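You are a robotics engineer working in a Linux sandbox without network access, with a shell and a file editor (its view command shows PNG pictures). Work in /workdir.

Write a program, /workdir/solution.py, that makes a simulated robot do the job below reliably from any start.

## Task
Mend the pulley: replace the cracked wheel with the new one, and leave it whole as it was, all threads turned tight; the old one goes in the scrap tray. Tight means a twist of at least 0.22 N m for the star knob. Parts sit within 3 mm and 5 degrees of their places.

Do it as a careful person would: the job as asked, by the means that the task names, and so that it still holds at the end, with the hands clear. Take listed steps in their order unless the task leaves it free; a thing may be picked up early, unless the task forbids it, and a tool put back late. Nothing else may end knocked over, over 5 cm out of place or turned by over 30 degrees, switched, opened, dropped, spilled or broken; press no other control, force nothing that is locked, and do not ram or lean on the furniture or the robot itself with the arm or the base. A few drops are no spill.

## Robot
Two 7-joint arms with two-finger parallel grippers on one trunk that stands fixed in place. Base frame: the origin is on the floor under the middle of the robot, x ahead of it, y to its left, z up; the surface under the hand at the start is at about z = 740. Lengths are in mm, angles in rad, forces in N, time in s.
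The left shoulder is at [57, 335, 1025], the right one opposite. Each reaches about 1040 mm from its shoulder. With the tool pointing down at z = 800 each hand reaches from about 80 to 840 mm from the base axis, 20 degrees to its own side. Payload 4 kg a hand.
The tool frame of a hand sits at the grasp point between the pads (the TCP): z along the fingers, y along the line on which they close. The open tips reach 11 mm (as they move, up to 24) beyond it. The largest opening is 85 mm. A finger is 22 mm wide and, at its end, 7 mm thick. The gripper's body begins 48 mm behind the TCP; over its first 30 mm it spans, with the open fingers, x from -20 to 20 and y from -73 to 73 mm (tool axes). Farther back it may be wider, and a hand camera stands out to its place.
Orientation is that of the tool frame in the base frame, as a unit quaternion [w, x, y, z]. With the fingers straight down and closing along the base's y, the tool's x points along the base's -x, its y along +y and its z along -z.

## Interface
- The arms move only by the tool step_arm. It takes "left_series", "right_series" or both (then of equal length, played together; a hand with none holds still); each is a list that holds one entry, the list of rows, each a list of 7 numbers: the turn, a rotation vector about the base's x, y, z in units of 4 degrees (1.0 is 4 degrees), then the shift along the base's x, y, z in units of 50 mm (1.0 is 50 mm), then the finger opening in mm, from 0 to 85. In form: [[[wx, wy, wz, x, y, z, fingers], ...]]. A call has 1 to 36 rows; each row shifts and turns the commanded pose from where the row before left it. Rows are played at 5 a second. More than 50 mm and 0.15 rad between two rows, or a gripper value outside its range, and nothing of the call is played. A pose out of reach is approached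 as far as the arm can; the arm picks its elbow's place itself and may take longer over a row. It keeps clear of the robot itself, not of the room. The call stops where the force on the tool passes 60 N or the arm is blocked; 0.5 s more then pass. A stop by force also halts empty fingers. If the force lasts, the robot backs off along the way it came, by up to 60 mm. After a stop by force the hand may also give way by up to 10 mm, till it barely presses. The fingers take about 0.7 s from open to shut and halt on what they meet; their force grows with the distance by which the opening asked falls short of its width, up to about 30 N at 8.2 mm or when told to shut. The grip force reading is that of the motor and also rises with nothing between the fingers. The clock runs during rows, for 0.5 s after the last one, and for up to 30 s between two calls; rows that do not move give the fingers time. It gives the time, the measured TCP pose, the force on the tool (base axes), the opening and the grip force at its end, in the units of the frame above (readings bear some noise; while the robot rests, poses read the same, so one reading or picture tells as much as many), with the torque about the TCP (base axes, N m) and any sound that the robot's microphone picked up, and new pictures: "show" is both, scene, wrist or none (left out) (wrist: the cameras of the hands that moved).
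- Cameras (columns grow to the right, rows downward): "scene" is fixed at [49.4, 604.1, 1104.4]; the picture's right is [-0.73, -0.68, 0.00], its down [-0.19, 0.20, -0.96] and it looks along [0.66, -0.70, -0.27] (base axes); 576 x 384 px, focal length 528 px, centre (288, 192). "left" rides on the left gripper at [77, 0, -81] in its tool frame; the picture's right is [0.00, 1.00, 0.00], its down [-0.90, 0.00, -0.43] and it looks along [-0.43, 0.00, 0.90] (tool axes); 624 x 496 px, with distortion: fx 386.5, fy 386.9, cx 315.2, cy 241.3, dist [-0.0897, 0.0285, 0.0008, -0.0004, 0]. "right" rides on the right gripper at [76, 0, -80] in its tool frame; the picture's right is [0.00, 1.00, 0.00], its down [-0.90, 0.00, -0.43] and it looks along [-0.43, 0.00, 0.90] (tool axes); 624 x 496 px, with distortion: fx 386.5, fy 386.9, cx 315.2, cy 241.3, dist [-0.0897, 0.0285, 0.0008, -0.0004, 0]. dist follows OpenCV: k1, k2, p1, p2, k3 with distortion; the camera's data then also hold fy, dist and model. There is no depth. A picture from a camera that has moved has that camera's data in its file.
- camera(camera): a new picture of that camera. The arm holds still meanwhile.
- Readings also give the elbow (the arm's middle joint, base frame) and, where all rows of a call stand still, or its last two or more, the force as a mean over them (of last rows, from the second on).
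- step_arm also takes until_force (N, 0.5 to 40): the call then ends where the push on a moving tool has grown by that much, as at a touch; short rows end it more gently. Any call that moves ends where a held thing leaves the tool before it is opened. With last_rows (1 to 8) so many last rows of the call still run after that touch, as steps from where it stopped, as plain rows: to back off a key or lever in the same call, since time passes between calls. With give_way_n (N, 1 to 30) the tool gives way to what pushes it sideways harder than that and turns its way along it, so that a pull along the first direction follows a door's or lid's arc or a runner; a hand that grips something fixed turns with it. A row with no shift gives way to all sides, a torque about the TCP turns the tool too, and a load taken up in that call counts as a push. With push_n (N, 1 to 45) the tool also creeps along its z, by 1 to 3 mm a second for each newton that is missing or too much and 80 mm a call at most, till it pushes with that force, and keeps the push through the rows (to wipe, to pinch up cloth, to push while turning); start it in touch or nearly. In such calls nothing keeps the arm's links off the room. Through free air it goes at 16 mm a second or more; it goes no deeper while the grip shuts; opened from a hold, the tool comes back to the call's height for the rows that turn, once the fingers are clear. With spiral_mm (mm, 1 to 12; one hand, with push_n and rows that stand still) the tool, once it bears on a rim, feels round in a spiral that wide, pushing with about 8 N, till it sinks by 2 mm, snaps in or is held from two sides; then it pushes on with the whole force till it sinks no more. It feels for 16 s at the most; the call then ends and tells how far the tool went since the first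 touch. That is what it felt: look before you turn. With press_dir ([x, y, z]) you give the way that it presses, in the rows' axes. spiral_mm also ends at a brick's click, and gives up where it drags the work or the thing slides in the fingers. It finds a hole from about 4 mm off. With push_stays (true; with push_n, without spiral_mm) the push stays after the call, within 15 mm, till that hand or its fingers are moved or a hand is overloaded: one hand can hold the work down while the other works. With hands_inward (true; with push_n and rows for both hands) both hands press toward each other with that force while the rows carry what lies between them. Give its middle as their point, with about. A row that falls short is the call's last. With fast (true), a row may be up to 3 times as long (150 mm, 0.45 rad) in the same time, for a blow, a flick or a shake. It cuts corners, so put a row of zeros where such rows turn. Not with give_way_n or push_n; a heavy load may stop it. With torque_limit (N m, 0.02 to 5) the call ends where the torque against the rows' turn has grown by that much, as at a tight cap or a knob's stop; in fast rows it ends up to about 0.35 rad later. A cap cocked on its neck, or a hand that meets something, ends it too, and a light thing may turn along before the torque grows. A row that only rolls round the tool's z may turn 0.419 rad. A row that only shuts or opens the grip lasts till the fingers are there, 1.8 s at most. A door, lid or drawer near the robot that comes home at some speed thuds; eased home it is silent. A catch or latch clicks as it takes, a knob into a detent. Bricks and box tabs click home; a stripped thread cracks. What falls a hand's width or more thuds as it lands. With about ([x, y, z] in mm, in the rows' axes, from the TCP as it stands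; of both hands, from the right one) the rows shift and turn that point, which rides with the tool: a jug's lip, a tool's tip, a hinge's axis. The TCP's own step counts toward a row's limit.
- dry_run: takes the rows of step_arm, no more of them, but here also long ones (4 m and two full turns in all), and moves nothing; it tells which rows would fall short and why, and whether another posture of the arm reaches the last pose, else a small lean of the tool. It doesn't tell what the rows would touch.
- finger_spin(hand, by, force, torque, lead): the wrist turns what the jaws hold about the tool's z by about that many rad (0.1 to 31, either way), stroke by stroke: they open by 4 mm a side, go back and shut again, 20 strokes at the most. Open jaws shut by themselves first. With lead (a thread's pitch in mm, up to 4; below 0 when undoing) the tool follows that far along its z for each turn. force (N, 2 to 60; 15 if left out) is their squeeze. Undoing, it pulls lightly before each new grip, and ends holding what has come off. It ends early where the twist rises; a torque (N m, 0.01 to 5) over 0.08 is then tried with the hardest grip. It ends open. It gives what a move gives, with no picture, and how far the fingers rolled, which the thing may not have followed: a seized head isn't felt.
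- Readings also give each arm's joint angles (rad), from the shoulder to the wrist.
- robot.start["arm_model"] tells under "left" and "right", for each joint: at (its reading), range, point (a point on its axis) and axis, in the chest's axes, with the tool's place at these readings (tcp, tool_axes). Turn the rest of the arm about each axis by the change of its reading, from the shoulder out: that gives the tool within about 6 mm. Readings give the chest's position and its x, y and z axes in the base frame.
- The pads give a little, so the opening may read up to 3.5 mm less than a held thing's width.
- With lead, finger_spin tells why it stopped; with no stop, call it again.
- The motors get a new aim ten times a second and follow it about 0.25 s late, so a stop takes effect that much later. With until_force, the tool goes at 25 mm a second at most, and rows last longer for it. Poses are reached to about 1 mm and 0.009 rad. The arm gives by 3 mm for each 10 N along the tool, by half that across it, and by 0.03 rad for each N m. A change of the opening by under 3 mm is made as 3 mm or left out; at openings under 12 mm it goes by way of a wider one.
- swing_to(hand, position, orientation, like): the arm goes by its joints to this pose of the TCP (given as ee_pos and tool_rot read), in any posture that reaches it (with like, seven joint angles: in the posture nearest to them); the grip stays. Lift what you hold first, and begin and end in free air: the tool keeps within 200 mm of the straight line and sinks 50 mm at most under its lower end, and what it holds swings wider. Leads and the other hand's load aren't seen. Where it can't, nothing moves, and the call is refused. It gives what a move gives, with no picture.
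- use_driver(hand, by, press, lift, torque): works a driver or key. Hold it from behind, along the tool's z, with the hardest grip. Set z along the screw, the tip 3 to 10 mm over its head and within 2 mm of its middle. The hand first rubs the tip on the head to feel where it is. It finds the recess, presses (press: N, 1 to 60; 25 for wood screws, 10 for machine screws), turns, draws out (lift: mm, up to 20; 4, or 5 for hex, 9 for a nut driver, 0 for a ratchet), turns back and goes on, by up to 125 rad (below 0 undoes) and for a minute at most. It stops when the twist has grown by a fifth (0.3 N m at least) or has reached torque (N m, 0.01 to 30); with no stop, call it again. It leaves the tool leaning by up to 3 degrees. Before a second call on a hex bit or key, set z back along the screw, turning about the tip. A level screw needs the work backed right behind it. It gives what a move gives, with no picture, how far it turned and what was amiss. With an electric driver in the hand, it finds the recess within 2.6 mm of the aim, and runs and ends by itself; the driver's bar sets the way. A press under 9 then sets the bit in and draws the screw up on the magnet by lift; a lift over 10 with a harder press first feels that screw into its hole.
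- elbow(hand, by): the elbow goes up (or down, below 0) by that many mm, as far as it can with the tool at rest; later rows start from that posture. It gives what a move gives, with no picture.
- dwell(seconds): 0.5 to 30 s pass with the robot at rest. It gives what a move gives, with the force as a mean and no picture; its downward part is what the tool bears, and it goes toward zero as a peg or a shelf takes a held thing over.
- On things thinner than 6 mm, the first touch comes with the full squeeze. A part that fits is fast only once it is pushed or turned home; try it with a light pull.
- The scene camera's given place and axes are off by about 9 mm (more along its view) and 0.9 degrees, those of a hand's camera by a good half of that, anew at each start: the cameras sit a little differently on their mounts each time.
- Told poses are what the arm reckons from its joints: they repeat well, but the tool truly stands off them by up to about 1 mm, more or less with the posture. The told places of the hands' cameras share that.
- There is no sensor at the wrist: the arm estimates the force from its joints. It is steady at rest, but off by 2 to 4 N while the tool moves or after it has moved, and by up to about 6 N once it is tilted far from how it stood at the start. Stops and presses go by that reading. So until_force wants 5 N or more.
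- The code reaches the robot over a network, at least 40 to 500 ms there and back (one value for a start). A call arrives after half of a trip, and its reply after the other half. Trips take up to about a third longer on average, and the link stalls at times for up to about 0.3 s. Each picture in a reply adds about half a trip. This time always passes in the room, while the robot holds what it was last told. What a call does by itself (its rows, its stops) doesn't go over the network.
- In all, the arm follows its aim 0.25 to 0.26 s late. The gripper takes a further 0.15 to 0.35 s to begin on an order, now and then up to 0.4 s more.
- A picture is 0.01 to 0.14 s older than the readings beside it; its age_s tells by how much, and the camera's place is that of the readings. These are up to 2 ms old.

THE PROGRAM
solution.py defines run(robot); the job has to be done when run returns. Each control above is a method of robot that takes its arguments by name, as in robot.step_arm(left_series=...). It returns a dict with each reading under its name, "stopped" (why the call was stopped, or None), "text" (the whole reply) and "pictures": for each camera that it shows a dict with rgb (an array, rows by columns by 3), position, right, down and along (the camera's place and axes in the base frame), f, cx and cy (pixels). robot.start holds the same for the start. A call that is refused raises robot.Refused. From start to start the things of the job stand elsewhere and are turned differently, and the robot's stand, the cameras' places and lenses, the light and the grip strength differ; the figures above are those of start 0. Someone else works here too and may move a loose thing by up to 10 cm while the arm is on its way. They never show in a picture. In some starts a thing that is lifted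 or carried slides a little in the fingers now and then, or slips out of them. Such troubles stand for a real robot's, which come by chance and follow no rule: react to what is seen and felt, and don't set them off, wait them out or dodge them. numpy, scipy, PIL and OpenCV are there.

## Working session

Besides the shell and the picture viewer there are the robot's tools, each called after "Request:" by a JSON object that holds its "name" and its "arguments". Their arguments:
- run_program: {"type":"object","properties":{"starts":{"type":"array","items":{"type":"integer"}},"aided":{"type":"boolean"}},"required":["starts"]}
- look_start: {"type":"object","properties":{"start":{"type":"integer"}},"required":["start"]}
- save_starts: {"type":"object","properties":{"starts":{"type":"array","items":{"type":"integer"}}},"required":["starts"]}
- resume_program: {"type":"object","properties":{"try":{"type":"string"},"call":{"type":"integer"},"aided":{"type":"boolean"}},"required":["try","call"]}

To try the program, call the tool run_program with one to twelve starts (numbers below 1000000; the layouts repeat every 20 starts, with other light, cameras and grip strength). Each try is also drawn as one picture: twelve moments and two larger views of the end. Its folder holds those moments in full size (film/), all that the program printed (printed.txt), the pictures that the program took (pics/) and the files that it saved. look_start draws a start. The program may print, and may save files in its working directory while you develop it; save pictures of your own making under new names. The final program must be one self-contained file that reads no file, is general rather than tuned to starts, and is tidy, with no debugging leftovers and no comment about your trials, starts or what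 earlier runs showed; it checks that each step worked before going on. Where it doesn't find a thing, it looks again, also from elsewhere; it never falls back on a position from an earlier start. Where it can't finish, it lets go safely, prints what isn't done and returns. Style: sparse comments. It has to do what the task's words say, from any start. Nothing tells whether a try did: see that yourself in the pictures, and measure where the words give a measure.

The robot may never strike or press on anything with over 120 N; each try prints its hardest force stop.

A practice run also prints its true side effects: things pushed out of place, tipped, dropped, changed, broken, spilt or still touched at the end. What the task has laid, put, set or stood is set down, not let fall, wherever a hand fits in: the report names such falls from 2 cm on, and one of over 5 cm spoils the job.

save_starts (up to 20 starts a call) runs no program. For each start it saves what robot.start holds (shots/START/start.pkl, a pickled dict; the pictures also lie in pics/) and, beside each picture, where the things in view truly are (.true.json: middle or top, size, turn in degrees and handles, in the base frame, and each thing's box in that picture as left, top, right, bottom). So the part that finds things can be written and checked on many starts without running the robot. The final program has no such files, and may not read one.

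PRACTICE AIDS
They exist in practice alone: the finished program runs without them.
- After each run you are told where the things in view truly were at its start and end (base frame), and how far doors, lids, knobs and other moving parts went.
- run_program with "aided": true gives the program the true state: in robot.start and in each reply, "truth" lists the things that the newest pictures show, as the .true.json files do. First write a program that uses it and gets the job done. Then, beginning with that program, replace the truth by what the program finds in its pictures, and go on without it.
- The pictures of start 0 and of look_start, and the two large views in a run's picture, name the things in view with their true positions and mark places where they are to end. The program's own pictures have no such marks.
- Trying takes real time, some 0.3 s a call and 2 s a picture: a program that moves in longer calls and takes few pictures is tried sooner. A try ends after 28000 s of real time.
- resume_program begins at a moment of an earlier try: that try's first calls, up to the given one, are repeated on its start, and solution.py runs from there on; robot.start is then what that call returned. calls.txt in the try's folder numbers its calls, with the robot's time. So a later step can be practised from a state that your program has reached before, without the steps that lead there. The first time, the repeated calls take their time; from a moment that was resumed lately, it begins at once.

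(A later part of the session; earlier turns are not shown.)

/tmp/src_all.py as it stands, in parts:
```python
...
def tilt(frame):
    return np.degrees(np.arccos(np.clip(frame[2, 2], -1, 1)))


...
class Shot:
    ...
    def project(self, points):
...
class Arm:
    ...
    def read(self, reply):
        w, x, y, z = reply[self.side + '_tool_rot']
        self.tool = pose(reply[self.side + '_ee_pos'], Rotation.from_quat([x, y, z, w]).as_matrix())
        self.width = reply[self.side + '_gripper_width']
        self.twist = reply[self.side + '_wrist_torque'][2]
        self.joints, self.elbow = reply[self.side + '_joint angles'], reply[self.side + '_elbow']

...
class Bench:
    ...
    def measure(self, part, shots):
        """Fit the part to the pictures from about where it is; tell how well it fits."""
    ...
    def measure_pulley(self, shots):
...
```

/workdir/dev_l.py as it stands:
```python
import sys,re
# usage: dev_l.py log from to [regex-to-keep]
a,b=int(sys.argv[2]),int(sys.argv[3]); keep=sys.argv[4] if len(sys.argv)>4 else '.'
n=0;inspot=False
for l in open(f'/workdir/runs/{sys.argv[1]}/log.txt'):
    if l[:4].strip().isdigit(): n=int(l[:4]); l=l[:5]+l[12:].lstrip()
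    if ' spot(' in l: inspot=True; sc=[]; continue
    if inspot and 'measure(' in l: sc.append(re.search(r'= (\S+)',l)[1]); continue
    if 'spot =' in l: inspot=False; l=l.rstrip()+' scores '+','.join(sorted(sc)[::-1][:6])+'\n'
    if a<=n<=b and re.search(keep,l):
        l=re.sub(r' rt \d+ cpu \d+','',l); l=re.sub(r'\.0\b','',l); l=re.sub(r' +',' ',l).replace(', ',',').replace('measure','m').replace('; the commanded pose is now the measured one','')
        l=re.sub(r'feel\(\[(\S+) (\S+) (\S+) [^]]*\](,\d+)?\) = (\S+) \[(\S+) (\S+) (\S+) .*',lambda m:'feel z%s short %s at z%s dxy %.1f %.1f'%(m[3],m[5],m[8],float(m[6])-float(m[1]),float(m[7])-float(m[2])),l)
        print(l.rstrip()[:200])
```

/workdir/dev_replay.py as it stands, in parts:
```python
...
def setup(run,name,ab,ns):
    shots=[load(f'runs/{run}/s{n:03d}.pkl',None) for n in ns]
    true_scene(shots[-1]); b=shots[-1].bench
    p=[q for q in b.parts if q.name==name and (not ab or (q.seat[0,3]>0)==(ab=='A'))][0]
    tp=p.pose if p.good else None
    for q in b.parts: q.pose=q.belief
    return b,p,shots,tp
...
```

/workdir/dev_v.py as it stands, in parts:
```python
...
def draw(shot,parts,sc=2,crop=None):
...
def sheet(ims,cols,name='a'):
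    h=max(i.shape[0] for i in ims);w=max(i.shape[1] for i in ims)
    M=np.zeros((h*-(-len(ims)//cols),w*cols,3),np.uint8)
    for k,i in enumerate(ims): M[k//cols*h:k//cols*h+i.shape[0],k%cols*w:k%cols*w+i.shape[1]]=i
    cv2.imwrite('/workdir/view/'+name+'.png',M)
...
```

```bash
cd /workdir; cat src/a_geom.py src/b_see.py
```

```text
"""Mend the pulley: strip it down to the cracked wheel, swap that for the new one, and build it up again."""
from collections import namedtuple
from functools import cached_property, lru_cache, partial
from itertools import chain, islice, product
from operator import itemgetter

import cv2
import numpy as np
from scipy import ndimage
from scipy.optimize import least_squares
from scipy.spatial.transform import Rotation

TABLE = 740.0
UP = np.array([0.0, 0.0, 1.0])
first = itemgetter(0)


class Trouble(Exception):
    """An attempt failed; another may work."""


class Defeat(Exception):
    """The job cannot go on."""


# ---------------------------------------------------------------- poses

def turn(vector):
    return cv2.Rodrigues(np.asarray(vector, float))[0]


def turn_vector(matrix):
    return Rotation.from_matrix(matrix).as_rotvec()


def about_z(degrees):
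    return turn(UP * np.radians(degrees))


def pose(position=(0, 0, 0), rotation=np.eye(3)):
    result = np.eye(4)
    result[:3, :3], result[:3, 3] = rotation, position
    return result


def inverse(frame):
    return pose(-frame[:3, :3].T @ frame[:3, 3], frame[:3, :3].T)


def apply(frame, points):
    return np.asarray(points, float) @ frame[:3, :3].T + frame[:3, 3]


def nudge(six):
    return pose(six[:3], turn(np.radians(six[3:6])))


def heading(vector):
    return np.degrees(np.arctan2(vector[1], vector[0]))


def tilt(frame):
    return np.degrees(np.arccos(np.clip(frame[2, 2], -1, 1)))


def unit(vectors):
    return vectors / (np.linalg.norm(vectors, axis=-1, keepdims=True) + 1e-9)


def circle(count):
    angles = np.arange(count) * 2 * np.pi / count
    return np.c_[np.cos(angles), np.sin(angles), np.zeros(count)]


def apart(a, b):
    return np.linalg.norm(np.asarray(a)[..., :2] - np.asarray(b)[..., :2], axis=-1)


def shifted(frame, shift):
    return pose(frame[:3, 3] + shift, frame[:3, :3])


def mismatch(a, b):
    """How far two poses differ, a degree counting as two millimetres."""
    error = inverse(a) @ b
    return max(np.linalg.norm(error[:3, 3]), 2 * np.degrees(np.linalg.norm(turn_vector(error[:3, :3]))))


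# ---------------------------------------------------------------- shapes

class Slab:
    """A rounded rectangle or a star, extruded from z0 to z1, with round holes given as (x, radius)."""

    def __init__(self, a, b, corner, z0, z1, frame=np.eye(4), holes=(), lobes=0, step=2.5, drawn=True, solid=True):
        self.half, self.corner, self.z0, self.z1 = np.array([a, b], float), corner, z0, z1
        self.frame, self.back = frame, inverse(frame)
        self.holes, self.lobes, self.step, self.drawn, self.solid = holes, lobes, step, drawn, solid
        self.rim, self.normals = self._outline()

    def flat_distance(self, xy):
        q = np.abs(xy) - (self.half - self.corner)
        outside = np.hypot(np.maximum(q[..., 0], 0), np.maximum(q[..., 1], 0))
        distance = outside + np.minimum(np.maximum(q[..., 0], q[..., 1]), 0) - self.corner
        if self.lobes:
            distance = distance + self.lobes * (1 - np.cos(6 * np.arctan2(xy[..., 1], xy[..., 0])))
        return distance

    def _outline(self):
        angles = np.linspace(0, 2 * np.pi, 2001)
        rays = np.c_[np.cos(angles), np.sin(angles)] * self.half
        scale = np.ones(len(rays))
        for k in range(1, 18):
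            scale -= np.sign(self.flat_distance(rays * scale[:, None])) / 2 ** k
        dense = rays * scale[:, None]
        run = np.r_[0, np.cumsum(np.linalg.norm(np.diff(dense, axis=0), axis=1))]
        picks = np.searchsorted(run, np.linspace(0, run[-1], max(12, int(run[-1] / self.step)), endpoint=False))
        along = unit(dense[picks + 1] - dense[picks])
        return dense[picks], np.c_[along[:, 1], -along[:, 0]]

    def distance(self, points):
        local = apply(self.back, points)
        flat = self.flat_distance(local[..., :2])
        if not self.solid:
            flat = np.abs(flat + 2) - 2
        high = np.maximum(self.z0 - local[..., 2], local[..., 2] - self.z1)
        return np.hypot(np.maximum(flat, 0), np.maximum(high, 0)) + np.minimum(np.maximum(flat, high), 0)

    def hides(self, points, eye):
        start = apply(self.back, points)
        ray = apply(self.back, eye) - start + 1e-9
        low = (np.r_[-self.half, self.z0 + 0.3] - start) / ray
        high = (np.r_[self.half, self.z1 - 0.3] - start) / ray
        near, far = np.maximum(np.minimum(low, high).max(1), 0), np.minimum(np.maximum(low, high).min(1), 1)
        hit = far > near
        if hit.any():
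            inside = start[hit, :2] + ray[hit, :2] * np.linspace(near[hit], far[hit], 7)[..., None]
            hit[hit] = (self.flat_distance(inside) < -0.4).any(0)
        return hit

    def edges(self, eye):
        """Points and tangents of the outline as seen from the eye."""
        eye = apply(self.back, eye)
        facing = ((eye[:2] - self.rim) * self.normals).sum(1) > 0
        tangents = np.c_[-self.normals[:, 1], self.normals[:, 0], np.zeros(len(facing))]
        points, ways = [], []
        for z, cap_seen in ((self.z0, eye[2] < self.z0), (self.z1, eye[2] > self.z1)):
            keep = facing != cap_seen
            points.append(np.c_[self.rim[keep], np.full(keep.sum(), z)])
            ways.append(tangents[keep])
            for x, radius in self.holes if cap_seen else ():
                spokes = circle(16 + int(radius / 2))
                points.append(radius * spokes + (x, 0, z))
                ways.append(np.cross(UP, spokes))
        heights = np.arange(self.z0 + self.step, self.z1 - 1, self.step)
        for xy in self.rim[facing != np.roll(facing, 1)]:
            points.append(np.c_[np.tile(xy, (len(heights), 1)), heights])
            ways.append(np.tile(UP, (len(heights), 1)))
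        return apply(self.frame, np.vstack(points)), np.vstack(ways) @ self.frame[:3, :3].T

    def hull(self, layers=2):
        rims = [np.c_[self.rim, np.full(len(self.rim), z)] for z in np.linspace(self.z0, self.z1, layers)]
        return apply(self.frame, np.vstack(rims))

    def core(self):
        """Points just inside the rim, which show the slab's colour from any side."""
        inner = (self.rim * (1 - np.minimum(4 / self.half, 0.3)))[::3]
        return apply(self.frame, np.c_[inner, np.full(len(inner), (self.z0 + self.z1) / 2)])


class Lug(Slab):
    """A slab that is round above its middle and flares below it."""

    def flat_distance(self, xy):
        (a, b), y = self.half, xy[..., 1]
        side = np.hypot(xy[..., 0], np.maximum(y, 0)) - self.corner + (a - self.corner) * np.minimum(y, 0) / b
        return np.maximum(side, -b - y)


def disc(radius, z0, z1, x=0.0, **options):
    return Slab(radius, radius, radius, z0, z1, pose((x, 0, 0)), **options)


STUD = 58.0
STUD_HOLES = [(-STUD, 5.4), (STUD, 5.4)]
SHAPES = {
    'nest': [Slab(28.4, 38, 1, 0, 5, pose((side * 98, 0, 0)), step=4) for side in (-1, 1)],
    'frame': [Slab(112.5, 25, 25, 0, 4, step=5)] + [disc(r, z0, z1, side * STUD) for side in (-1, 1)
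                                                   for r, z0, z1 in ((12, 4, 8), (7, 8, 50), (5, 50, 78))],
    'wheel': [disc(45, 0, 3, step=4), disc(37, 3, 17.5, drawn=False), disc(45, 17.5, 21, holes=[(0, 35)], step=4),
              disc(15, 19, 31.5, holes=[(0, 7.4), (0, 12)])],
    'ring': [disc(12.7, 0, 9, holes=[(0, 7.3)], step=2)],
    'plate': [Slab(112.5, 25, 25, 0, 4, holes=STUD_HOLES, step=4), Slab(22, 7, 1, 4, 12, step=4)],
    'spacer': [disc(11.9, 0, 9, holes=[(0, 5.25)], step=2)],
    'hanger': [Slab(73, 15, 15, 0, 4, holes=STUD_HOLES, step=3),
               Lug(22, 19, 18.3, -4, 4, pose((0, 0, 23), turn((np.pi / 2, 0, 0))), holes=[(0, 8)])],
    'knob': [disc(10, 0, 10.5, holes=[(0, 5.2)]), disc(17.7, 10.5, 22.1, lobes=2, step=2)],
    'tray': [Slab(115, 65, 10, 0, 4, step=8, drawn=False), Slab(117.5, 67.5, 12, 0, 34.5, step=6, solid=False),
             Slab(115, 65, 10, 34, 34.5, step=8, solid=False)],
}


class Part:
    """A thing of the job, with its pose as last seen: origin in the middle of its foot, z up its axis."""

    def __init__(self, name, kind, tint, seat=(0, 0)):
        self.name, self.kind, self.tint = name, kind, tint
        self.seat = pose((seat[0], 0, seat[1]))
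        self.pose, self.berth, self.mounted, self.lost = None, None, False, True
        self.decoys, self.failed_grips = [], []
        self.slabs = SHAPES[kind]
        self.hull = np.vstack([slab.hull() for slab in self.slabs])
        self.core = np.vstack([slab.core() for slab in self.slabs])
        self.length, self.width, self.height = self.hull.max(0)
        self.size = np.linalg.norm(self.hull - UP * self.height / 2, axis=1).max()
        self.round = self.length < 1.5 * self.width
        self.rolls = (0, -20, 20) if kind == 'knob' else (0,)

    @property
    def at(self):
        return self.pose[:3, 3]

    @property
    def middle(self):
        return apply(self.pose, UP * self.height / 2)

    @property
    def points(self):
        return apply(self.pose, self.hull)

    def edges(self, eye):
        pieces = [slab.edges(apply(inverse(self.pose), eye)) for slab in self.slabs if slab.drawn]
        points, tangents = np.vstack([p for p, _ in pieces]), np.vstack([t for _, t in pieces])
        keep = ~self.hides(apply(self.pose, points), eye)
        return points[keep], tangents[keep]

    def hides(self, points, eye):
        rays, way = unit(points - eye), self.middle - eye
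        if not (way @ way - (rays @ way) ** 2 < self.size ** 2).any():
            return np.zeros(len(points), bool)
        back = inverse(self.pose)
        points, eye = apply(back, points), apply(back, eye)
        return np.any([slab.hides(points, eye) for slab in self.slabs if slab.solid], axis=0)

    def distance(self, points):
        local = apply(inverse(self.pose), points)
        return np.min([slab.distance(local) for slab in self.slabs], axis=0)


def tip_reach(opening):
    """How far the fingertips stand beyond the TCP."""
    return np.interp(opening, [0, 10, 24, 32, 40, 50, 60, 85], [23.4, 23.8, 23.4, 22.8, 22, 20.5, 18.3, 10.8])


def finger_boxes(opening):
    """Lower and upper corners, in the tool frame, of boxes that cover the fingers."""
    tip, inner = tip_reach(opening), opening / 2
    one = [((-11, inner, tip - 38), (11, inner + 7.5, tip)),
           ((-11, inner + 5, tip - 40), (11, inner + 14, tip - 12)),
           ((-19, inner, -60), (19, inner + 24, tip - 38)),
           ((-19, inner, -80), (19, max(inner + 32, 62), tip - 52))]
    boxes = [(np.array(low, float), np.array(high, float)) for low, high in one]
    return boxes + [(np.array([a[0], -b[1], a[2]]), np.array([b[0], -a[1], b[2]])) for a, b in boxes]


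def box_points(low, high, step):
    axes = [np.linspace(a, b, int((b - a) / step) + 2) for a, b in zip(low, high)]
    points = np.stack(np.meshgrid(*axes), -1).reshape(-1, 3)
    return points[((points == low) | (points == high)).any(1)]


# ---------------------------------------------------------------- measuring in pictures

class Shot:
    """A picture from a hand's camera. mount holds the measured error of that camera's told pose."""

    def __init__(self, picture, mount, tool, opening):
        self.told = pose(picture['position'], np.column_stack([picture[k] for k in ('right', 'down', 'along')]))
        self.mount, self.tool, self.opening = mount, tool, opening
        self.focal = np.array([picture['f'], picture.get('fy', picture['f'])])
        self.centre = np.array([picture['cx'], picture['cy']])
        self.lens = np.asarray(picture.get('dist', np.zeros(5)), float)
        smooth = cv2.GaussianBlur(np.asarray(picture['rgb'], np.float32), (0, 0), 0.8)
        self.colour = smooth / table_colour(smooth)

    @property
    def camera(self):
        return self.told @ nudge(self.mount)

    def project(self, points):
        local = apply(inverse(self.camera), points)
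        depth = np.maximum(local[..., 2], 1.0)
        x, y = np.clip(local[..., 0] / depth, -1.3, 1.3), np.clip(local[..., 1] / depth, -1.3, 1.3)
        k1, k2, p1, p2, k3 = self.lens
        r2 = np.minimum(x * x + y * y, 1.7)
        gain = 1 + r2 * (k1 + r2 * (k2 + r2 * k3))
        bent = np.stack([x * gain + 2 * p1 * x * y + p2 * (r2 + 2 * x * x),
                         y * gain + 2 * p2 * x * y + p1 * (r2 + 2 * y * y)], -1)
        return bent * self.focal + self.centre

    def shows(self, points, blockers=()):
        """Which points lie in the picture, behind neither a finger nor one of the given parts."""
        pixels, eye = self.project(points), self.camera[:3, 3]
        seen = ((pixels > 4) & (pixels < np.array(self.colour.shape[1::-1]) - 5)).all(-1)
        start = apply(inverse(self.tool), points)
        ray = apply(inverse(self.tool), eye) - start + 1e-9
        for low, high in finger_boxes(self.opening):
            a, b = (low - 1 - start) / ray, (high + 1 - start) / ray
            seen &= np.maximum(np.minimum(a, b).max(-1), 0) > np.minimum(np.maximum(a, b).min(-1), 1)
        for part in blockers:
            if seen.any():
                seen[seen] = ~part.hides(points[seen], eye)
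        return seen

    def past(self, bodies, margin):
        """1 at the pixels that look past the bodies, each given by points on it."""
        mask = np.zeros(self.colour.shape[:2], np.float32)
        mask[1:-1, 1:-1] = 1
        for points in bodies:
            cv2.fillConvexPoly(mask, cv2.convexHull(self.project(points).astype(np.int32)), 0)
        return cv2.erode(mask, np.ones((2 * margin + 1,) * 2))

    @cached_property
    def window(self):
        fingers = [box_points(low - 1.5, high + 1.5, 12) for low, high in finger_boxes(self.opening)]
        return self.past([apply(self.tool, points) for points in fingers], 3)


def sample(image, pixels):
    grid = pixels[None] if pixels.ndim == 2 else pixels
    values = cv2.remap(image, np.ascontiguousarray(grid, np.float32), None, cv2.INTER_LINEAR,
                       borderMode=cv2.BORDER_REPLICATE)
    return values[0] if pixels.ndim == 2 else values


def table_colour(image):
    """The commonest bright, nearly grey colour."""
    pixels = image[::4, ::4].reshape(-1, 3) + 1
    greyness = pixels.min(1) / pixels.max(1)
    pixels = pixels[greyness >= min(0.6, np.median(greyness))]
    light = pixels.sum(1)
    return np.median(pixels[light > 0.7 * np.percentile(light, 90)], axis=0)


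def likeness(colours, tint):
    """From 0 to 1: how well colours, taken relative to the table's, fit a tint."""
    red, green, blue = np.moveaxis(colours + 0.03, -1, 0)
    if tint == 'red':
        return np.interp(red / green, [1.15, 1.45], [0, 1]) * np.interp(blue / green, [0.6, 0.8], [0, 1])
    if tint == 'yellow':
        return np.interp(blue / green, [0.68, 0.88], [1, 0]) * np.interp(red / green, [1.4, 1.7], [1, 0])
    grey = np.interp(red / green, [1.15, 1.4], [1, 0]) * np.interp(blue / green, [0.6, 0.8], [0, 1])
    return grey * (np.interp(green, [0.5, 0.7], [1, 0]) if tint == 'dark' else np.interp(green, [0.35, 0.55], [0, 1]))


def visible_edges(part, shot, scene):
    points, tangents = part.edges(shot.camera[:3, 3])
    keep = shot.shows(apply(part.pose, points), [other for other in scene if other is not part])
    return points[keep], tangents[keep]


def nearest_edges(shot, frame, points, tangents, reach):
    """For each model point: the likeliest edge in the picture, its normal, its weight and how far off it lies."""
    pixels = shot.project(apply(frame, points))
    along = unit(shot.project(apply(frame, points + 0.2 * tangents)) - pixels)
    across = np.c_[along[:, 1], -along[:, 0]]
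    offsets = np.arange(-reach - 1.5, reach + 1.6, 0.5)
    line = pixels[:, None] + offsets[None, :, None] * across[:, None]
    lines = [sample(shot.colour, line + k * along[:, None]) for k in (-1.3, 0, 1.3)]
    colour = np.mean(lines, axis=0)
    slope = np.linalg.norm(colour[:, 4:] - colour[:, :-4], axis=-1)
    askew = np.linalg.norm(ndimage.uniform_filter1d(lines[2] - lines[0], 5, axis=1), axis=-1)[:, 3:-3]
    before, middle, after, offsets = slope[:, :-2], slope[:, 1:-1], slope[:, 2:], offsets[3:-3]
    contrast = middle / (colour[:, 3:-3].mean(-1) + 0.15)
    strength = ((middle >= before) & (middle > after)) * contrast ** 2 / (contrast ** 2 + 0.09 ** 2)
    strength /= 1 + (2 * askew / (middle + 1e-6)) ** 4
    best = np.argmax(strength * contrast ** 0.3 * np.exp(-(offsets / reach) ** 2), axis=1)
    pick = np.arange(len(best)), best
    curve = np.minimum(before[pick] - 2 * middle[pick] + after[pick], -1e-6)
    miss = offsets[best] + 0.5 * np.clip(0.5 * (before[pick] - after[pick]) / curve, -0.5, 0.5)
    return pixels + miss[:, None] * across, across, strength[pick], miss


def adjust(parts, shots, scene, arrange, spread, reaches):
    """Fit the parts' edges to the pictures. arrange(numbers) moves the parts; spread says how freely."""
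    free = np.diag(np.asarray(spread, float))[np.flatnonzero(spread)]
    numbers = np.zeros(len(free))
    for reach in reaches:
        arrange(numbers @ free)
        matches = []
        for shot in shots:
            for part in parts:
                points, tangents = visible_edges(part, shot, scene)
                if len(points):
                    matches.append((shot, part, points) + nearest_edges(shot, part.pose, points, tangents, reach))
        if not matches:
            break

        def misses(trial):
            arrange(trial @ free)
            return np.concatenate([((shot.project(apply(part.pose, points)) - found) * across).sum(1)
                                   for shot, part, points, found, across, _, _ in matches])

        trust = np.concatenate([match[5] for match in matches])
        error = misses(numbers)
        slope = np.column_stack([(misses(numbers + 0.002 * axis) - error) / 0.002 for axis in np.eye(len(free))])
        step = np.zeros(len(free))
        for scale in np.geomspace(reach / 2, max(0.5, reach / 8), 6):
            weight = trust / (1 + ((error + slope @ step) / scale) ** 2)
            step = -np.linalg.solve(slope.T @ (slope * weight[:, None]) + np.eye(len(free)),
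                                    slope.T @ (weight * error) + numbers)
        numbers = numbers + step
    arrange(numbers @ free)


def refine(parts, shots, scene, spread, reaches=(8, 5, 3), axes=np.eye(3)):
    """Move the parts, as one body, to where the pictures show them."""
    pivot = pose(parts[0].middle, axes)
    rest = [inverse(pivot) @ part.pose for part in parts]

    def arrange(numbers):
        for part, place in zip(parts, rest):
            part.pose = pivot @ nudge(numbers) @ place

    adjust(parts, shots, scene, arrange, spread, reaches)


def support(part, shots, scene, taken=None):
    """From 0 to 1: how well the pictures bear out the part's outline and colour. Edges marked taken don't count."""
    outline, colour = [], []
    for shot in shots:
        points, tangents = visible_edges(part, shot, scene)
        if len(points):
            found, _, weight, miss = nearest_edges(shot, part.pose, points, tangents, 3)
            outline.extend(weight * np.exp(-(miss / 1.3) ** 2) * (1 - sample(taken[shot], found) if taken else 1))
        core = apply(part.pose, part.core)
        core = core[shot.shows(core, [other for other in scene if other is not part])]
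        if len(core):
            colour.extend(likeness(sample(shot.colour, shot.project(core)), part.tint))
    return np.sum(outline) / max(len(outline), 50 if taken else 25) * min(1, np.mean(colour or [0]) / 0.7)


def outlines(shot, scene):
    """A picture that is 1 along the edges of the known parts."""
    image = np.zeros(shot.colour.shape[:2], np.float32)
    for part in scene:
        points, tangents = visible_edges(part, shot, scene)
        dashes = shot.project(apply(part.pose, np.stack([points - 2 * tangents, points + 2 * tangents], 1)))
        cv2.polylines(image, list(np.round(dashes).astype(np.int32)), False, 1, 2)
    return image
```

```bash
cd /workdir; ls runs | tail -20; for s in 115 336; do echo == $s; grep -n -B3 "off its stud" runs/026_start$s/log.txt | grep -E "measure\(" | cut -c1-220 | head -8; done
```

```text
024_start126
024_start127
024_start129
024_start97
025_start303
025_start305
025_start308
025_start309
025_start310
025_start313
025_start314
025_start318
025_start331
025_start335
025_start336
025_start337
026_start101
026_start109
026_start115
026_start336
== 115
92- 190  454.5   measure(<star knobB>, (#33,#34)) = 0.27 [672.2 73.9 758.2 h-128.6 t90.5] TRUE [695.0, 48.0, 819.0] h-90.0 t0 err [-32.2  33.4 -60.9]
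93- 190  454.5   measure(<star knobB>, (#33,#34)) = 0.15 [667.6 32.4 812.2 h-104.6 t90.9] TRUE [695.0, 48.0, 819.0] h-90.0 t0 err [-39.  -12.5  -7. ]
121- 210  498.3   measure(<star knobB>, (#39,#40)) = 0.17 [649.3 42.0 814.2 h76.9 t88.5] TRUE [695.0, 48.0, 819.0] h-90.0 t0 err [-34.1  -8.9  -4.5]
122- 210  498.3   measure(<star knobB>, (#39,#40)) = 0.19 [669.1 35.0 810.0 h-103.1 t89.5] TRUE [695.0, 48.0, 819.0] h-90.0 t0 err [-37.6 -10.4  -8.8]
150- 230  542.1   measure(<star knobB>, (#45,#46)) = 0.46 [659.8 91.5 762.8 h45.7 t90.6] TRUE [695.0, 48.0, 819.0] h-90.0 t0 err [-26.6  35.1 -56.4]
151- 230  542.1   measure(<star knobB>, (#45,#46)) = 0.18 [670.7 28.6 793.6 h-56.3 t94.4] TRUE [695.0, 48.0, 819.0] h-90.0 t0 err [-34.4 -25.8 -26.3]
180- 250  586.7   measure(<star knobB>, (#51,#52)) = 0.17 [649.6 41.4 813.6 h78.6 t85.2] TRUE [695.0, 48.0, 819.0] h-90.0 t0 err [-33.7  -9.4  -4.4]
273- 347  834.5 measure(<star knobB>, (#71,#72)) = 0.49 [696.4 52.2 812.6 h-60.6 t8.3] TRUE [695.0, 49.0, 826.0] h150.0 t0 err [ 0.3  1.9 -1.6]
== 336
71- 188  379.0  measure(<star knobB>, (#33,#34)) = 0.66 [546.0 99.6 805.9 h-60.4 t7.6] TRUE [545.0, 97.0, 819.0] h-90.0 t0 err [ 0.3  1.1 -1.2]
78- 208  409.9  measure(<star knobB>, (#39,#40)) = 0.66 [546.2 99.5 806.0 h-60.4 t7.8] TRUE [545.0, 97.0, 819.0] h-90.0 t0 err [ 0.4  1.1 -1.1]
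85- 228  441.2  measure(<star knobB>, (#45,#46)) = 0.72 [546.0 99.3 806.2 h-60.3 t7.1] TRUE [545.0, 97.0, 819.0] h-90.0 t0 err [ 0.4  1.  -0.9]
92- 248  472.3  measure(<star knobB>, (#51,#52)) = 0.64 [546.1 99.5 805.6 h-60.2 t7.5] TRUE [545.0, 97.0, 819.0] h-90.0 t0 err [ 0.3  1.2 -1.5]
99- 269  503.9  measure(<star knobB>, (#57,#58)) = 0.66 [546.2 99.3 806.1 h-60.3 t7.5] TRUE [545.0, 97.0, 819.0] h-90.0 t0 err [ 0.3  1.  -1. ]
106- 290  535.5  measure(<star knobB>, (#63,#64)) = 0.69 [546.2 99.4 805.9 h-60.4 t7.3] TRUE [545.0, 97.0, 819.0] h-90.0 t0 err [ 0.5  1.1 -1.2]
130- 359  673.6  measure(<star knobB>, (#75,#76)) = 0.63 [545.5 101.3 809.9 h-21.7 t6.8] TRUE [545.0, 99.0, 823.0] h-51.0 t0 err [-0.1  1.  -1.2]
137- 379  704.6  measure(<star knobB>, (#81,#82)) = 0.72 [545.2 101.4 810.1 h-21.5 t7.1] TRUE [545.0, 99.0, 823.0] h-51.0 t0 err [-0.2  1.  -1. ]
```

```bash
cd /workdir; cat dev_v.py; cat dev_replay.py; cat dev_sub.py; cat src/c_find.py | head -90
```

```text
import pickle,glob,sys,time,os
src=''.join(open('/workdir/src/'+f).read() for f in sorted(os.listdir('/workdir/src')) if f[0] in 'abcdefgh' and f.endswith('.py'))
open('/tmp/src_all.py','w').write(src)
exec(compile(src,'/tmp/src_all.py','exec'))
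np.set_printoptions(precision=2,suppress=True,linewidth=200)
def load(f,mount):
    d=pickle.load(open(f,'rb'))
    if 'png' in d: d['pic']['rgb']=cv2.imdecode(d['png'],1)
    s=Shot(d['pic'],mount if mount is not None else d['mount'],pose(d['p'],d['R']),d['width']); s.truth=d.get('truth'); s.name=f.split('/')[-1][:-4]; s.d=d; s.rgb=d['pic']['rgb']
    if '010_start0' in f:
        s.told=s.tool@pose([77.49,0.98,-82.12] if d['side']=='left' else [77.05,1.02,-80.24],turn(np.radians([-20.03,-19.97,88.39])))
    if isinstance(s.truth,dict): s.truth=s.truth['things']
    return s
def draw(shot,parts,sc=2,crop=None):
    im=(255*np.clip(shot.rgb/table_colour(shot.rgb.astype('f'))*0.75,0,1)**0.7).astype(np.uint8)[...,::-1]
    im=cv2.resize(im,None,fx=sc,fy=sc,interpolation=cv2.INTER_CUBIC if sc>=1 else cv2.INTER_AREA)
    for p in parts:
        pts,_=visible_edges(p,shot,parts)
        for u in shot.project(apply(p.pose,pts)):
            u=np.round((u+.5)*sc-.5).astype(int); cv2.circle(im,tuple(map(int,u)),1 if sc>1.2 else 0,(0,255,0),-1)
    if crop is not None: im=im[int(crop[1]*sc):int(crop[3]*sc),int(crop[0]*sc):int(crop[2]*sc)].copy()
    cv2.putText(im,getattr(shot,'name',''),(4,14),0,0.5,(0,255,255),1)
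    return im
def sheet(ims,cols,name='a'):
    h=max(i.shape[0] for i in ims);w=max(i.shape[1] for i in ims)
    M=np.zeros((h*-(-len(ims)//cols),w*cols,3),np.uint8)
    for k,i in enumerate(ims): M[k//cols*h:k//cols*h+i.shape[0],k%cols*w:k%cols*w+i.shape[1]]=i
    cv2.imwrite('/workdir/view/'+name+'.png',M)
TINT=dict(plate='red',frame='red',hanger='pale',spacer='pale',wheel='dark',ring='yellow',knob='dark',nest='dark',tray='yellow')
def P(kind,x,y,z,yaw=0,tint=None):
    p=Part(kind,kind,tint or TINT[kind]); p.pose=pose((x,y,z),about_z(yaw)); return p
def start_shot(s,side,mount):
    d=pickle.load(open(f'/workdir/shots/{s}/start.pkl','rb')); w,x,y,z=d[side+'_tool_rot']
    sh=Shot(d['pictures'][side],mount,pose(d[side+'_ee_pos'],Rotation.from_quat([x,y,z,w]).as_matrix()),85); sh.rgb=d['pictures'][side]['rgb']; sh.name=f'{s}{side}'; return sh
exec(open('dev_dims.py').read().split('def dims')[0])
import re,collections
def calls(run):
    inspot=False
    for l in open(f'runs/{run}/log.txt'):
        if ' spot(' in l: inspot=True
        if 'spot =' in l: inspot=False
        m=re.search(r' measure\(<(.*?)([AB]?)>, \((.*?)\)\)',l)
        if m and not inspot: yield m[1],m[2],[int(x[1:]) for x in m[3].split(',')]
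def setup(run,name,ab,ns):
    shots=[load(f'runs/{run}/s{n:03d}.pkl',None) for n in ns]
    true_scene(shots[-1]); b=shots[-1].bench
    p=[q for q in b.parts if q.name==name and (not ab or (q.seat[0,3]>0)==(ab=='A'))][0]
    tp=p.pose if p.good else None
    for q in b.parts: q.pose=q.belief
    return b,p,shots,tp
if __name__=='__main__':
  res=collections.defaultdict(list)
  for run in sys.argv[2:]:
    for name,ab,ns in calls(run):
        if not re.search(sys.argv[1],name): continue
        b,p,shots,tp=setup(run,name,ab,ns)
        if tp is None: continue
        p.mounted=False
        if apart(p.at,b.frame.at)<73: b.measure_pulley(shots)
        f=b.measure(p,shots); e=p.at-tp[:3,3]
        res[name,tp[2,3]>745].append('%.2f z%+.1f d%.1f%s'%(f,e[2],np.hypot(*e[:2]),' t%.1f'%tilt(p.pose) if tilt(p.pose)>.1 else ''))
  for k in sorted(res): print(k,' | '.join(res[k]))
def sub(f,a,b,n=1):
    s=open('/workdir/src/'+f).read(); assert s.count(a)>=1,(f,a); open('/workdir/src/'+f,'w').write(s.replace(a,b) if n==0 else s.replace(a,b,n))
def between(f,a,b,new):
    s=open('/workdir/src/'+f).read(); i=s.index(a); j=s.index(b,i) if b else len(s); open('/workdir/src/'+f,'w').write(s[:i]+new+s[j:])
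# ---------------------------------------------------------------- searching in pictures

class Survey:
    """Edges and colour of the pictures, laid on level planes over a patch of the table."""
    LAYER = 3.0

    def __init__(self, shots, tint, centre, radius, cell):
        self.shots, self.tint, self.cell = shots, tint, cell
        line = np.arange(-radius, radius + cell, cell)
        self.grid = np.stack(np.meshgrid(line + centre[0], line + centre[1], [0.0], indexing='ij'), -1)[:, :, 0]
        self.layers = {}

    def layer(self, z):
        """Edge strength with doubled direction, as complex numbers, and likeness to the tint."""
        level = round(z / self.LAYER)
        if level not in self.layers:
            edge, like, count = 0, 0, 0
            for shot in self.shots:
                pixels = shot.project(self.grid + UP * level * self.LAYER)
                seen, colour = sample(shot.window, pixels), sample(shot.colour, pixels)
                dx, dy = np.gradient(np.log(colour + 0.15), axis=(0, 1))
                tensor = ((dx + 1j * dy) ** 2).sum(-1)
                edge += seen * tensor / (np.abs(tensor) + 0.06 ** 2)
                like += seen * likeness(colour, self.tint).astype(np.float32)
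                count += seen
            count = np.maximum(count, 1)
            self.layers[level] = ndimage.gaussian_filter(edge / count, 0.7), like / count
        return self.layers[level]

    def gather(self, channel, points, weights):
        size = len(self.grid)
        total = np.zeros((size, size), np.float32)
        for (x, y, z), weight in zip(points, weights):
            i, j = round(x / self.cell), round(y / self.cell)
            source = self.layer(z)[channel][max(i, 0):size + min(i, 0), max(j, 0):size + min(j, 0)]
            total[max(-i, 0):size + min(-i, 0), max(-j, 0):size + min(-j, 0)] += (source * weight).real
        return total / len(points)

    def candidates(self, part, attitudes, count, others=(), where=1):
        """The likeliest poses of the part, not inside others. attitudes are poses over the origin; where is a mask."""
        model, found = Part(part.name, part.kind, part.tint), []
        for model.pose in attitudes:
            points, tangents = model.edges(UP * 1e5)
            thin = slice(None, None, 1 + len(points) // 90)
            way = tangents[thin] @ model.pose[:3, :3].T
            score = self.gather(0, apply(model.pose, points[thin]), np.complex64(-(way[:, 0] - 1j * way[:, 1]) ** 2))
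            core = apply(model.pose, model.core[::1 + len(model.core) // 24])
            score *= self.gather(1, core, [1] * len(core)) * where
            peaks = np.argwhere((score == cv2.dilate(score, np.ones((11, 11)))) & (score > 0.08))
            for i, j in peaks[np.argsort(-score[tuple(peaks.T)])[:8]]:
                found.append((score[i, j], shifted(model.pose, self.grid[i, j])))
        chosen = []
        for _, frame in sorted(found, key=lambda pair: -pair[0]):
            core = apply(frame, part.core)
            if any(np.abs(frame - other)[:3, 2:].max(0) @ (15, 1) < 6 for other in chosen):
                continue
            if not any((other.distance(core) < 0).mean() > 0.2 for other in others):
                chosen.append(frame)
            if len(chosen) == count:
                break
        return chosen


def resting(part, lean, spin, floor=TABLE, roll=0):
    """The pose, over the origin, of the part rolled about its axis, leaning about x and turned about the vertical."""
    rotation = about_z(spin) @ turn((np.radians(lean), 0, 0)) @ about_z(roll)
    return pose(UP * (floor - (part.hull @ rotation[2]).min()), rotation)


def as_it_lies(part):
    return pose(UP * (TABLE + part.at[2] - part.points[:, 2].min()), part.pose[:3, :3])


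def attitudes(part, lean, floor=TABLE):
    period = 360 if lean % 180 else 1 if part.round else 180
    rolls = part.rolls if part.round else (0, 45, 90, 135) if 0 < lean < 20 else (0, -15, 15) if lean > 110 else (0,)
    return [resting(part, lean, spin, floor, roll)
            for spin, roll in product(np.arange(0, period, min(15, 300 / part.length)), rolls)]
```

```bash
cd /workdir; python3 dev_l.py 026_start115 150 360 | head -70; cat dev_dims.py | head -60
```

```text
 155 spin = False
 161 m_pulley((#29,#30)) = 0.74 [696.2 -10.9 740.2 h-90.2 t0] TRUE [695,-11,780] h-90 t0 err [ 1.2 0.1 -0.3]
 161 m(<star knobA>,(#29,#30)) = 0.60 [696 -69.5 816.3 h-21.4 t0] TRUE [695,-69,828] h-170 t0 err [ 1. -0.5 0.3]
 163 feel z847.2 short 0 at z846.4 dxy 0.4 0.3
 166 feel z852.2 short 0 at z851.8 dxy 0.7 -0.2
 167 PULL right h9.1 rise 5 before 0.2 1.4 lag 0.8 f 0.2
 168 feel z847.2 short 0 at z847.4 dxy 0.6 -0.2
 175 m_pulley((#31,#32)) = 0.75 [696.6 -11.2 739.4 h-90.2 t0] TRUE [695,-11,780] h-90 t0 err [ 1.6 -0.2 -1.1]
 175 m(<star knobA>,(#31,#32)) = 0.62 [696.6 -68.7 815.6 h-21.1 t0] TRUE [696,-69,828] h-171 t0 err [ 0.6 0.3 -0.4]
 177 feel z846.5 short 0 at z846 dxy -0.5 0.0
 180 feel z851.5 short 0 at z851.3 dxy -0.6 0.9
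 181 PULL right h9.2 rise 5 before -0 -0.4 lag -0.1 f -0.1
 182 feel z846.5 short 0 at z846.6 dxy -1.1 0.3
 183 spin(<star knobB>,1,4)
 190 m_pulley((#33,#34)) = 0.57 [694.1 -9.7 740.7 h-91.1 t0] TRUE [695,-10,780] h-90 t0 err [-0.9 0.3 0.2]
 190 m(<star knobB>,(#33,#34)) = 0.37 [697.6 49.3 804 h-120.7 t0] TRUE [695,48,819] h-90 t0 err [ 2.6 1.3 -3. ]
 190 spot = True [697.8 49.5 803.6 h-2 t0] TRUE [695,48,819] h-90 t0 err [ 2.8 1.5 -3.4] scores 0.39,0.39,0.36,0.36,0.35,0.33
Trying again: the star knob is off its stud.
 190 withdraw()
 191 look_about([694.9 46.4 890. ])
 203 look_about = (#35,#36,#37,#38)
 203 spin(<star knobB>,1,4)
 210 m_pulley((#39,#40)) = 0.61 [694 -9.4 740.6 h-91.1 t0] TRUE [695,-10,780] h-90 t0 err [-1. 0.6 0.1]
 210 m(<star knobB>,(#39,#40)) = 0.40 [697.2 49.2 804.3 h-0.9 t0] TRUE [695,48,819] h-90 t0 err [ 2.2 1.2 -2.7]
 210 spot = True [697.2 49.2 804.3 h-0.8 t0] TRUE [695,48,819] h-90 t0 err [ 2.2 1.2 -2.7] scores 0.40,0.40,0.40,0.40,0.34,0.34
Trying again: the star knob is off its stud.
 210 withdraw()
 211 look_about([698.4 50.3 890.8])
 223 look_about = (#41,#42,#43,#44)
 223 spin(<star knobB>,1,4)
 230 m_pulley((#45,#46)) = 0.62 [694 -9.5 740.3 h-91.1 t0] TRUE [695,-10,780] h-90 t0 err [-1. 0.5 -0.2]
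 230 m(<star knobB>,(#45,#46)) = 0.40 [697.2 49.2 804 h-1.2 t0] TRUE [695,48,819] h-90 t0 err [ 2.2 1.2 -3. ]
 230 spot = True [697.2 49.2 804 h-1.2 t0] TRUE [695,48,819] h-90 t0 err [ 2.2 1.2 -3. ] scores 0.46,0.40,0.40,0.40,0.39,0.38
Trying again: the star knob is off its stud.
 230 withdraw()
 231 look_about([697.1 50.7 890.2])
 243 look_about = (#47,#48,#49,#50)
 243 spin(<star knobB>,1,4)
 250 m_pulley((#51,#52)) = 0.55 [693.9 -9.6 740.9 h-91.1 t0] TRUE [695,-10,780] h-90 t0 err [-1.1 0.4 0.4]
 250 m(<star knobB>,(#51,#52)) = 0.41 [697.2 49.2 804.3 h-1.2 t0] TRUE [695,48,819] h-90 t0 err [ 2.2 1.2 -2.7]
 250 spot = True [697.2 49.2 804.3 h-1.2 t0] TRUE [695,48,819] h-90 t0 err [ 2.2 1.2 -2.7] scores 0.41,0.41,0.41,0.37,0.36,0.31
 250 AUDIT lost <new wheelA> (#51,#52) [756.1 171.6 741.2 h0.8 t0] TRUE [758,176,756] h172 t0 err [-1.9 -4.4 1. ]
Trying again: the star knob is off its stud.
 250 withdraw()
 251 look_about([756.15 171.57 741.23])
 263 look_about = (#53,#54,#55,#56)
 263 spot = True [757.7 175.2 740.2 h-10 t0] TRUE [758,176,756] h172 t0 err [-0.3 -0.8 -0.1] scores 0.81,0.80,0.21,0.18,0.08
 263 AUDIT lost <star knobB> (#53,#54,#55,#56) [697.2 49.2 804.3 h-1.2 t0] TRUE [695,48,819] h-90 t0 err [ 2.2 1.2 -2.7]
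 263 look_about([697.21 49.23 804.35])
 275 look_about = (#57,#58,#59,#60)
 275 spot = True [695.5 48.3 806.7 h-121.3 t0] TRUE [695,48,819] h-90 t0 err [ 0.5 0.3 -0.3] scores 0.55,0.55,0.55,0.55,0.21
 281 m_pulley((#61,#62)) = 0.65 [693.9 -9.4 740.5 h-91.1 t0] TRUE [695,-10,780] h-90 t0 err [-1.1 0.6 -0. ]
 281 m(<star knobB>,(#61,#62)) = 0.49 [697.2 49.3 804.1 h-120.9 t0] TRUE [695,48,819] h-90 t0 err [ 2.2 1.3 -2.9]
 281 spin(<star knobB>,1,4)
 287 m_pulley((#63,#64)) = 0.64 [694 -9.1 740.6 h-91.1 t0] TRUE [695,-10,780] h-90 t0 err [-1. 0.9 0.1]
 287 m(<star knobB>,(#63,#64)) = 0.43 [697 49.4 804.7 h-121.2 t0] TRUE [695,48,819] h-90 t0 err [ 2. 1.4 -2.3]
 287 spot = True [695.4 49.2 806.6 h-0.6 t0] TRUE [695,48,819] h-90 t0 err [ 0.4 1.2 -0.4] scores 0.45,0.44,0.43,0.42,0.35,0.34
 289 feel z837.6 short 0 at z837.2 dxy 0.3 0.2
 298 spin = False
 304 m_pulley((#65,#66)) = 0.56 [693.9 -9.2 741.1 h-90.7 t0] TRUE [695,-10,780] h-90 t0 err [-1.1 0.8 0.6]
 304 m(<star knobB>,(#65,#66)) = 0.42 [694.4 49.6 811.7 h-20.1 t0] TRUE [695,48,823] h-49 t0 err [-0.6 1.6 0.7]
 304 spot = True [694.4 49.6 811.7 h-20.2 t0] TRUE [695,48,823] h-49 t0 err [-0.6 1.6 0.7] scores 0.42,0.42,0.42,0.42,0.41,0.41
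 306 feel z842.7 short 0 at z842.5 dxy -0.1 -0.4
 309 feel z847.7 short 0 at z843.4 dxy 0.0 -0.5
 310 PULL left h3.6 rise 5 before 0.7 2.5 lag 4.3 f -2.6
 311 feel z842.7 short 0 at z843.4 dxy 0.0 -0.6
 319 m_pulley((#67,#68)) = 0.58 [694.4 -9.1 740.4 h-91 t0] TRUE [695,-9,780] h-90 t0 err [-0.6 -0.1 -0.1]
 319 m(<star knobB>,(#67,#68)) = 0.49 [695.9 49.1 811.9 h-20.8 t0] TRUE [695,49,823] h-49 t0 err [0.9 0.1 0.9]
 321 feel z842.9 short 0 at z842.4 dxy 0.2 0.5
 324 feel z847.9 short 0 at z843.9 dxy 0.0 0.3
exec(open('dev_v.py').read())
import scipy.sparse as sp, scipy.sparse.linalg as spl
NAMES={'new wheel':'wheel','sound wheel':'wheel','frame':'pulley frame'}
def true_scene(s):
    """parts at true poses where truth agrees with belief; others as believed (flag .good)"""
    b=Bench(); out=[]
    for i,(p,(name,kind,tint,ps,mounted,lost)) in enumerate(zip(b.parts,s.d['parts'])):
        p.pose,p.mounted,p.lost,p.good,p.idx=ps,mounted,lost,False,i
        p.belief=ps
        if lost or ps is None: continue
        out.append(p)
        if s.d['load']==i: continue
        ts=[t for t in s.truth if t['name']==NAMES.get(name,name)]
        if kind=='nest': p.good=True; continue
        if not ts: continue
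        t=min(ts,key=lambda t:np.linalg.norm(p.middle-t['centre']))
        if np.linalg.norm(p.middle-t['centre'])>7 or t['tilt']>0: continue
        z=t['foot_top_z'][0]
        zs=[740,744,740+p.seat[2,3]]+([816] if kind=='knob' else [])
        z0=min(zs,key=lambda v:abs(v-z))
        if abs(z0-z)>0.5: continue
        h=heading(ps[:,0])
        if not p.round: h=t['yaw']+(90 if kind=='tray' else 0); h+=180*round((heading(ps[:,0])-h)/180)
        p.pose=pose((*t['centre'][:2],z0),about_z(h)); p.good=True
    s.bench=b
    return out
def dims(items):
    rows=[];keys={};prior={}
    for si,(run,sh,parts) in enumerate(items):
        eye=sh.camera[:3,3]; m=sh.mount
        for p in parts:
            if not p.good or np.linalg.norm(p.middle-eye)>(330 if p.kind!='tray' else 450): continue
            inst=(run,sh.d['side'],p.idx,si//1)
            for k,sl in enumerate(p.slabs):
                if not sl.drawn: continue
                pts,tan=sl.edges(apply(inverse(p.pose),eye)); w=apply(p.pose,pts)
                keep=sh.shows(w,parts)
                if not keep.any(): continue
                pts,tan,w=pts[keep],tan[keep],w[keep]
                f,ac,wt,miss=nearest_edges(sh,p.pose,pts,tan,4)
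                loc=apply(sl.back,pts); Rw=(p.pose@sl.frame)[:3,:3]
                fd=sl.flat_distance(loc[:,:2])
                n=np.c_[(sl.flat_distance(loc[:,:2]+[.01,0])-fd)/.01,(sl.flat_distance(loc[:,:2]+[0,.01])-fd)/.01,fd*0]
                cat=np.array(['r']*len(pts),object)
                if sl.half[0]!=sl.half[1]: cat[:]=np.where(np.abs(n[:,0])>.7,'a','b')
                for x,r in sl.holes:
                    h=np.abs(np.hypot(loc[:,0]-x,loc[:,1])-r)<.01; cat[h]='h%g'%r; n[h]=unit(np.c_[loc[h,0]-x,loc[h,1],0*loc[h,0]])
                u=sh.project(w)
                d=lambda v:((sh.project(w+.1*v)-u)*ac).sum(1)/.1
                dr,dz,dx,dy=d(n@Rw.T),d(Rw[:,2]),d(np.array([1,0,0])),d(np.array([0,1,0]))
                dZ=d(UP); dh=d(np.cross(UP,w-p.at)*np.pi/180)
                dm=[]
                for a in range(6):
                    m[a]+=.01; dm.append(((sh.project(w)-u)*ac).sum(1)/.01); m[a]-=.01
                kk=k if p.kind not in('frame','nest') else (k-3 if k>3 else k)*(p.kind=='frame')
                for i in range(len(pts)):
                    e={(p.kind,kk,cat[i]):dr[i],('_',inst,'x'):dx[i],('_',inst,'y'):dy[i],('_',inst,'h'):dh[i],('_',(si,),'z'):dZ[i]*.4}
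                    for a in range(6): e[('_m',run+sh.d['side'],a)]=dm[a][i]
                    if abs(loc[i,2]-sl.z0)<.01: e[(p.kind,kk,'z0=%g'%sl.z0)]=dz[i]*ZW
                    if abs(loc[i,2]-sl.z1)<.01: e[(p.kind,kk,'z1=%g'%sl.z1)]=dz[i]*ZW
```

```bash
cd /workdir; grep calibrate runs/026_start115/log.txt | cut -c1-260; grep calibrate runs/026_start336/log.txt | cut -c1-260; cat > /tmp/v1.py <<'E'
exec(open('dev_replay.py').read().split("if __name__")[0])
ims=[]
for run,ns in [('026_start115',[33,34]),('026_start336',[33,34]),('026_start115',[29,30])]:
    b,p,shots,tp=setup(run,'star knob','B' if ns[0]==33 else 'A',ns)
    p.mounted=False; b.measure_pulley(shots); f=b.measure(p,shots)
    print(run,f,p.at,tilt(p.pose))
    for s in shots:
        u=s.project(p.middle); c=(max(u[0]-70,0),max(u[1]-70,0),u[0]+70,u[1]+70)
        ims.append(draw(s,[],2.5,c)); ims.append(draw(s,[p],2.5,c))
sheet(ims,4)
E
python3 /tmp/v1.py
```

```text
  17   36.2 calibrate([0. 0. 0. 0. 0. 0.], (#1,#2,#3,#4)) = True [ 0.7  -3.04 -3.39  0.15 -0.89  0.53][695.0 -9.3 740.0 h88.9 t0.0] TRUE [695.0, -10.0, 780.0] h-90.0 t0 err [ 0.   0.7 -0.5]
  39   82.9 calibrate([0. 0. 0. 0. 0. 0.], (#8,#9,#10,#11)) = True [-1.49  3.47  0.32 -0.01  0.05  0.07][695.7 -10.3 740.0 h-90.2 t0.0] TRUE [695.0, -10.0, 780.0] h-90.0 t0 err [ 0.7 -0.3 -0.5]
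  16   28.7 calibrate([0. 0. 0. 0. 0. 0.], (#1,#2,#3,#4)) = True [-3.69  2.45  0.38 -0.43  0.55  0.09][545.1 39.2 740.0 h89.9 t0.0] TRUE [545.0, 40.0, 780.0] h-90.0 t0 err [ 0.1 -0.8 -0.5]
  38   68.8 calibrate([0. 0. 0. 0. 0. 0.], (#8,#9,#10,#11)) = True [ 2.81 -0.76 -9.94  0.04  0.29  0.28][545.4 40.3 740.0 h-90.5 t0.0] TRUE [545.0, 40.0, 780.0] h-90.0 t0 err [ 0.4  0.3 -0.5]
026_start115 0.3747436884614552 [697.57  49.25 804.03] 0.0
026_start336 0.6559677355688237 [545.96  99.58 805.88] 7.58901696934215
026_start115 0.6005886583025573 [695.95 -69.53 816.26] 0.0
```

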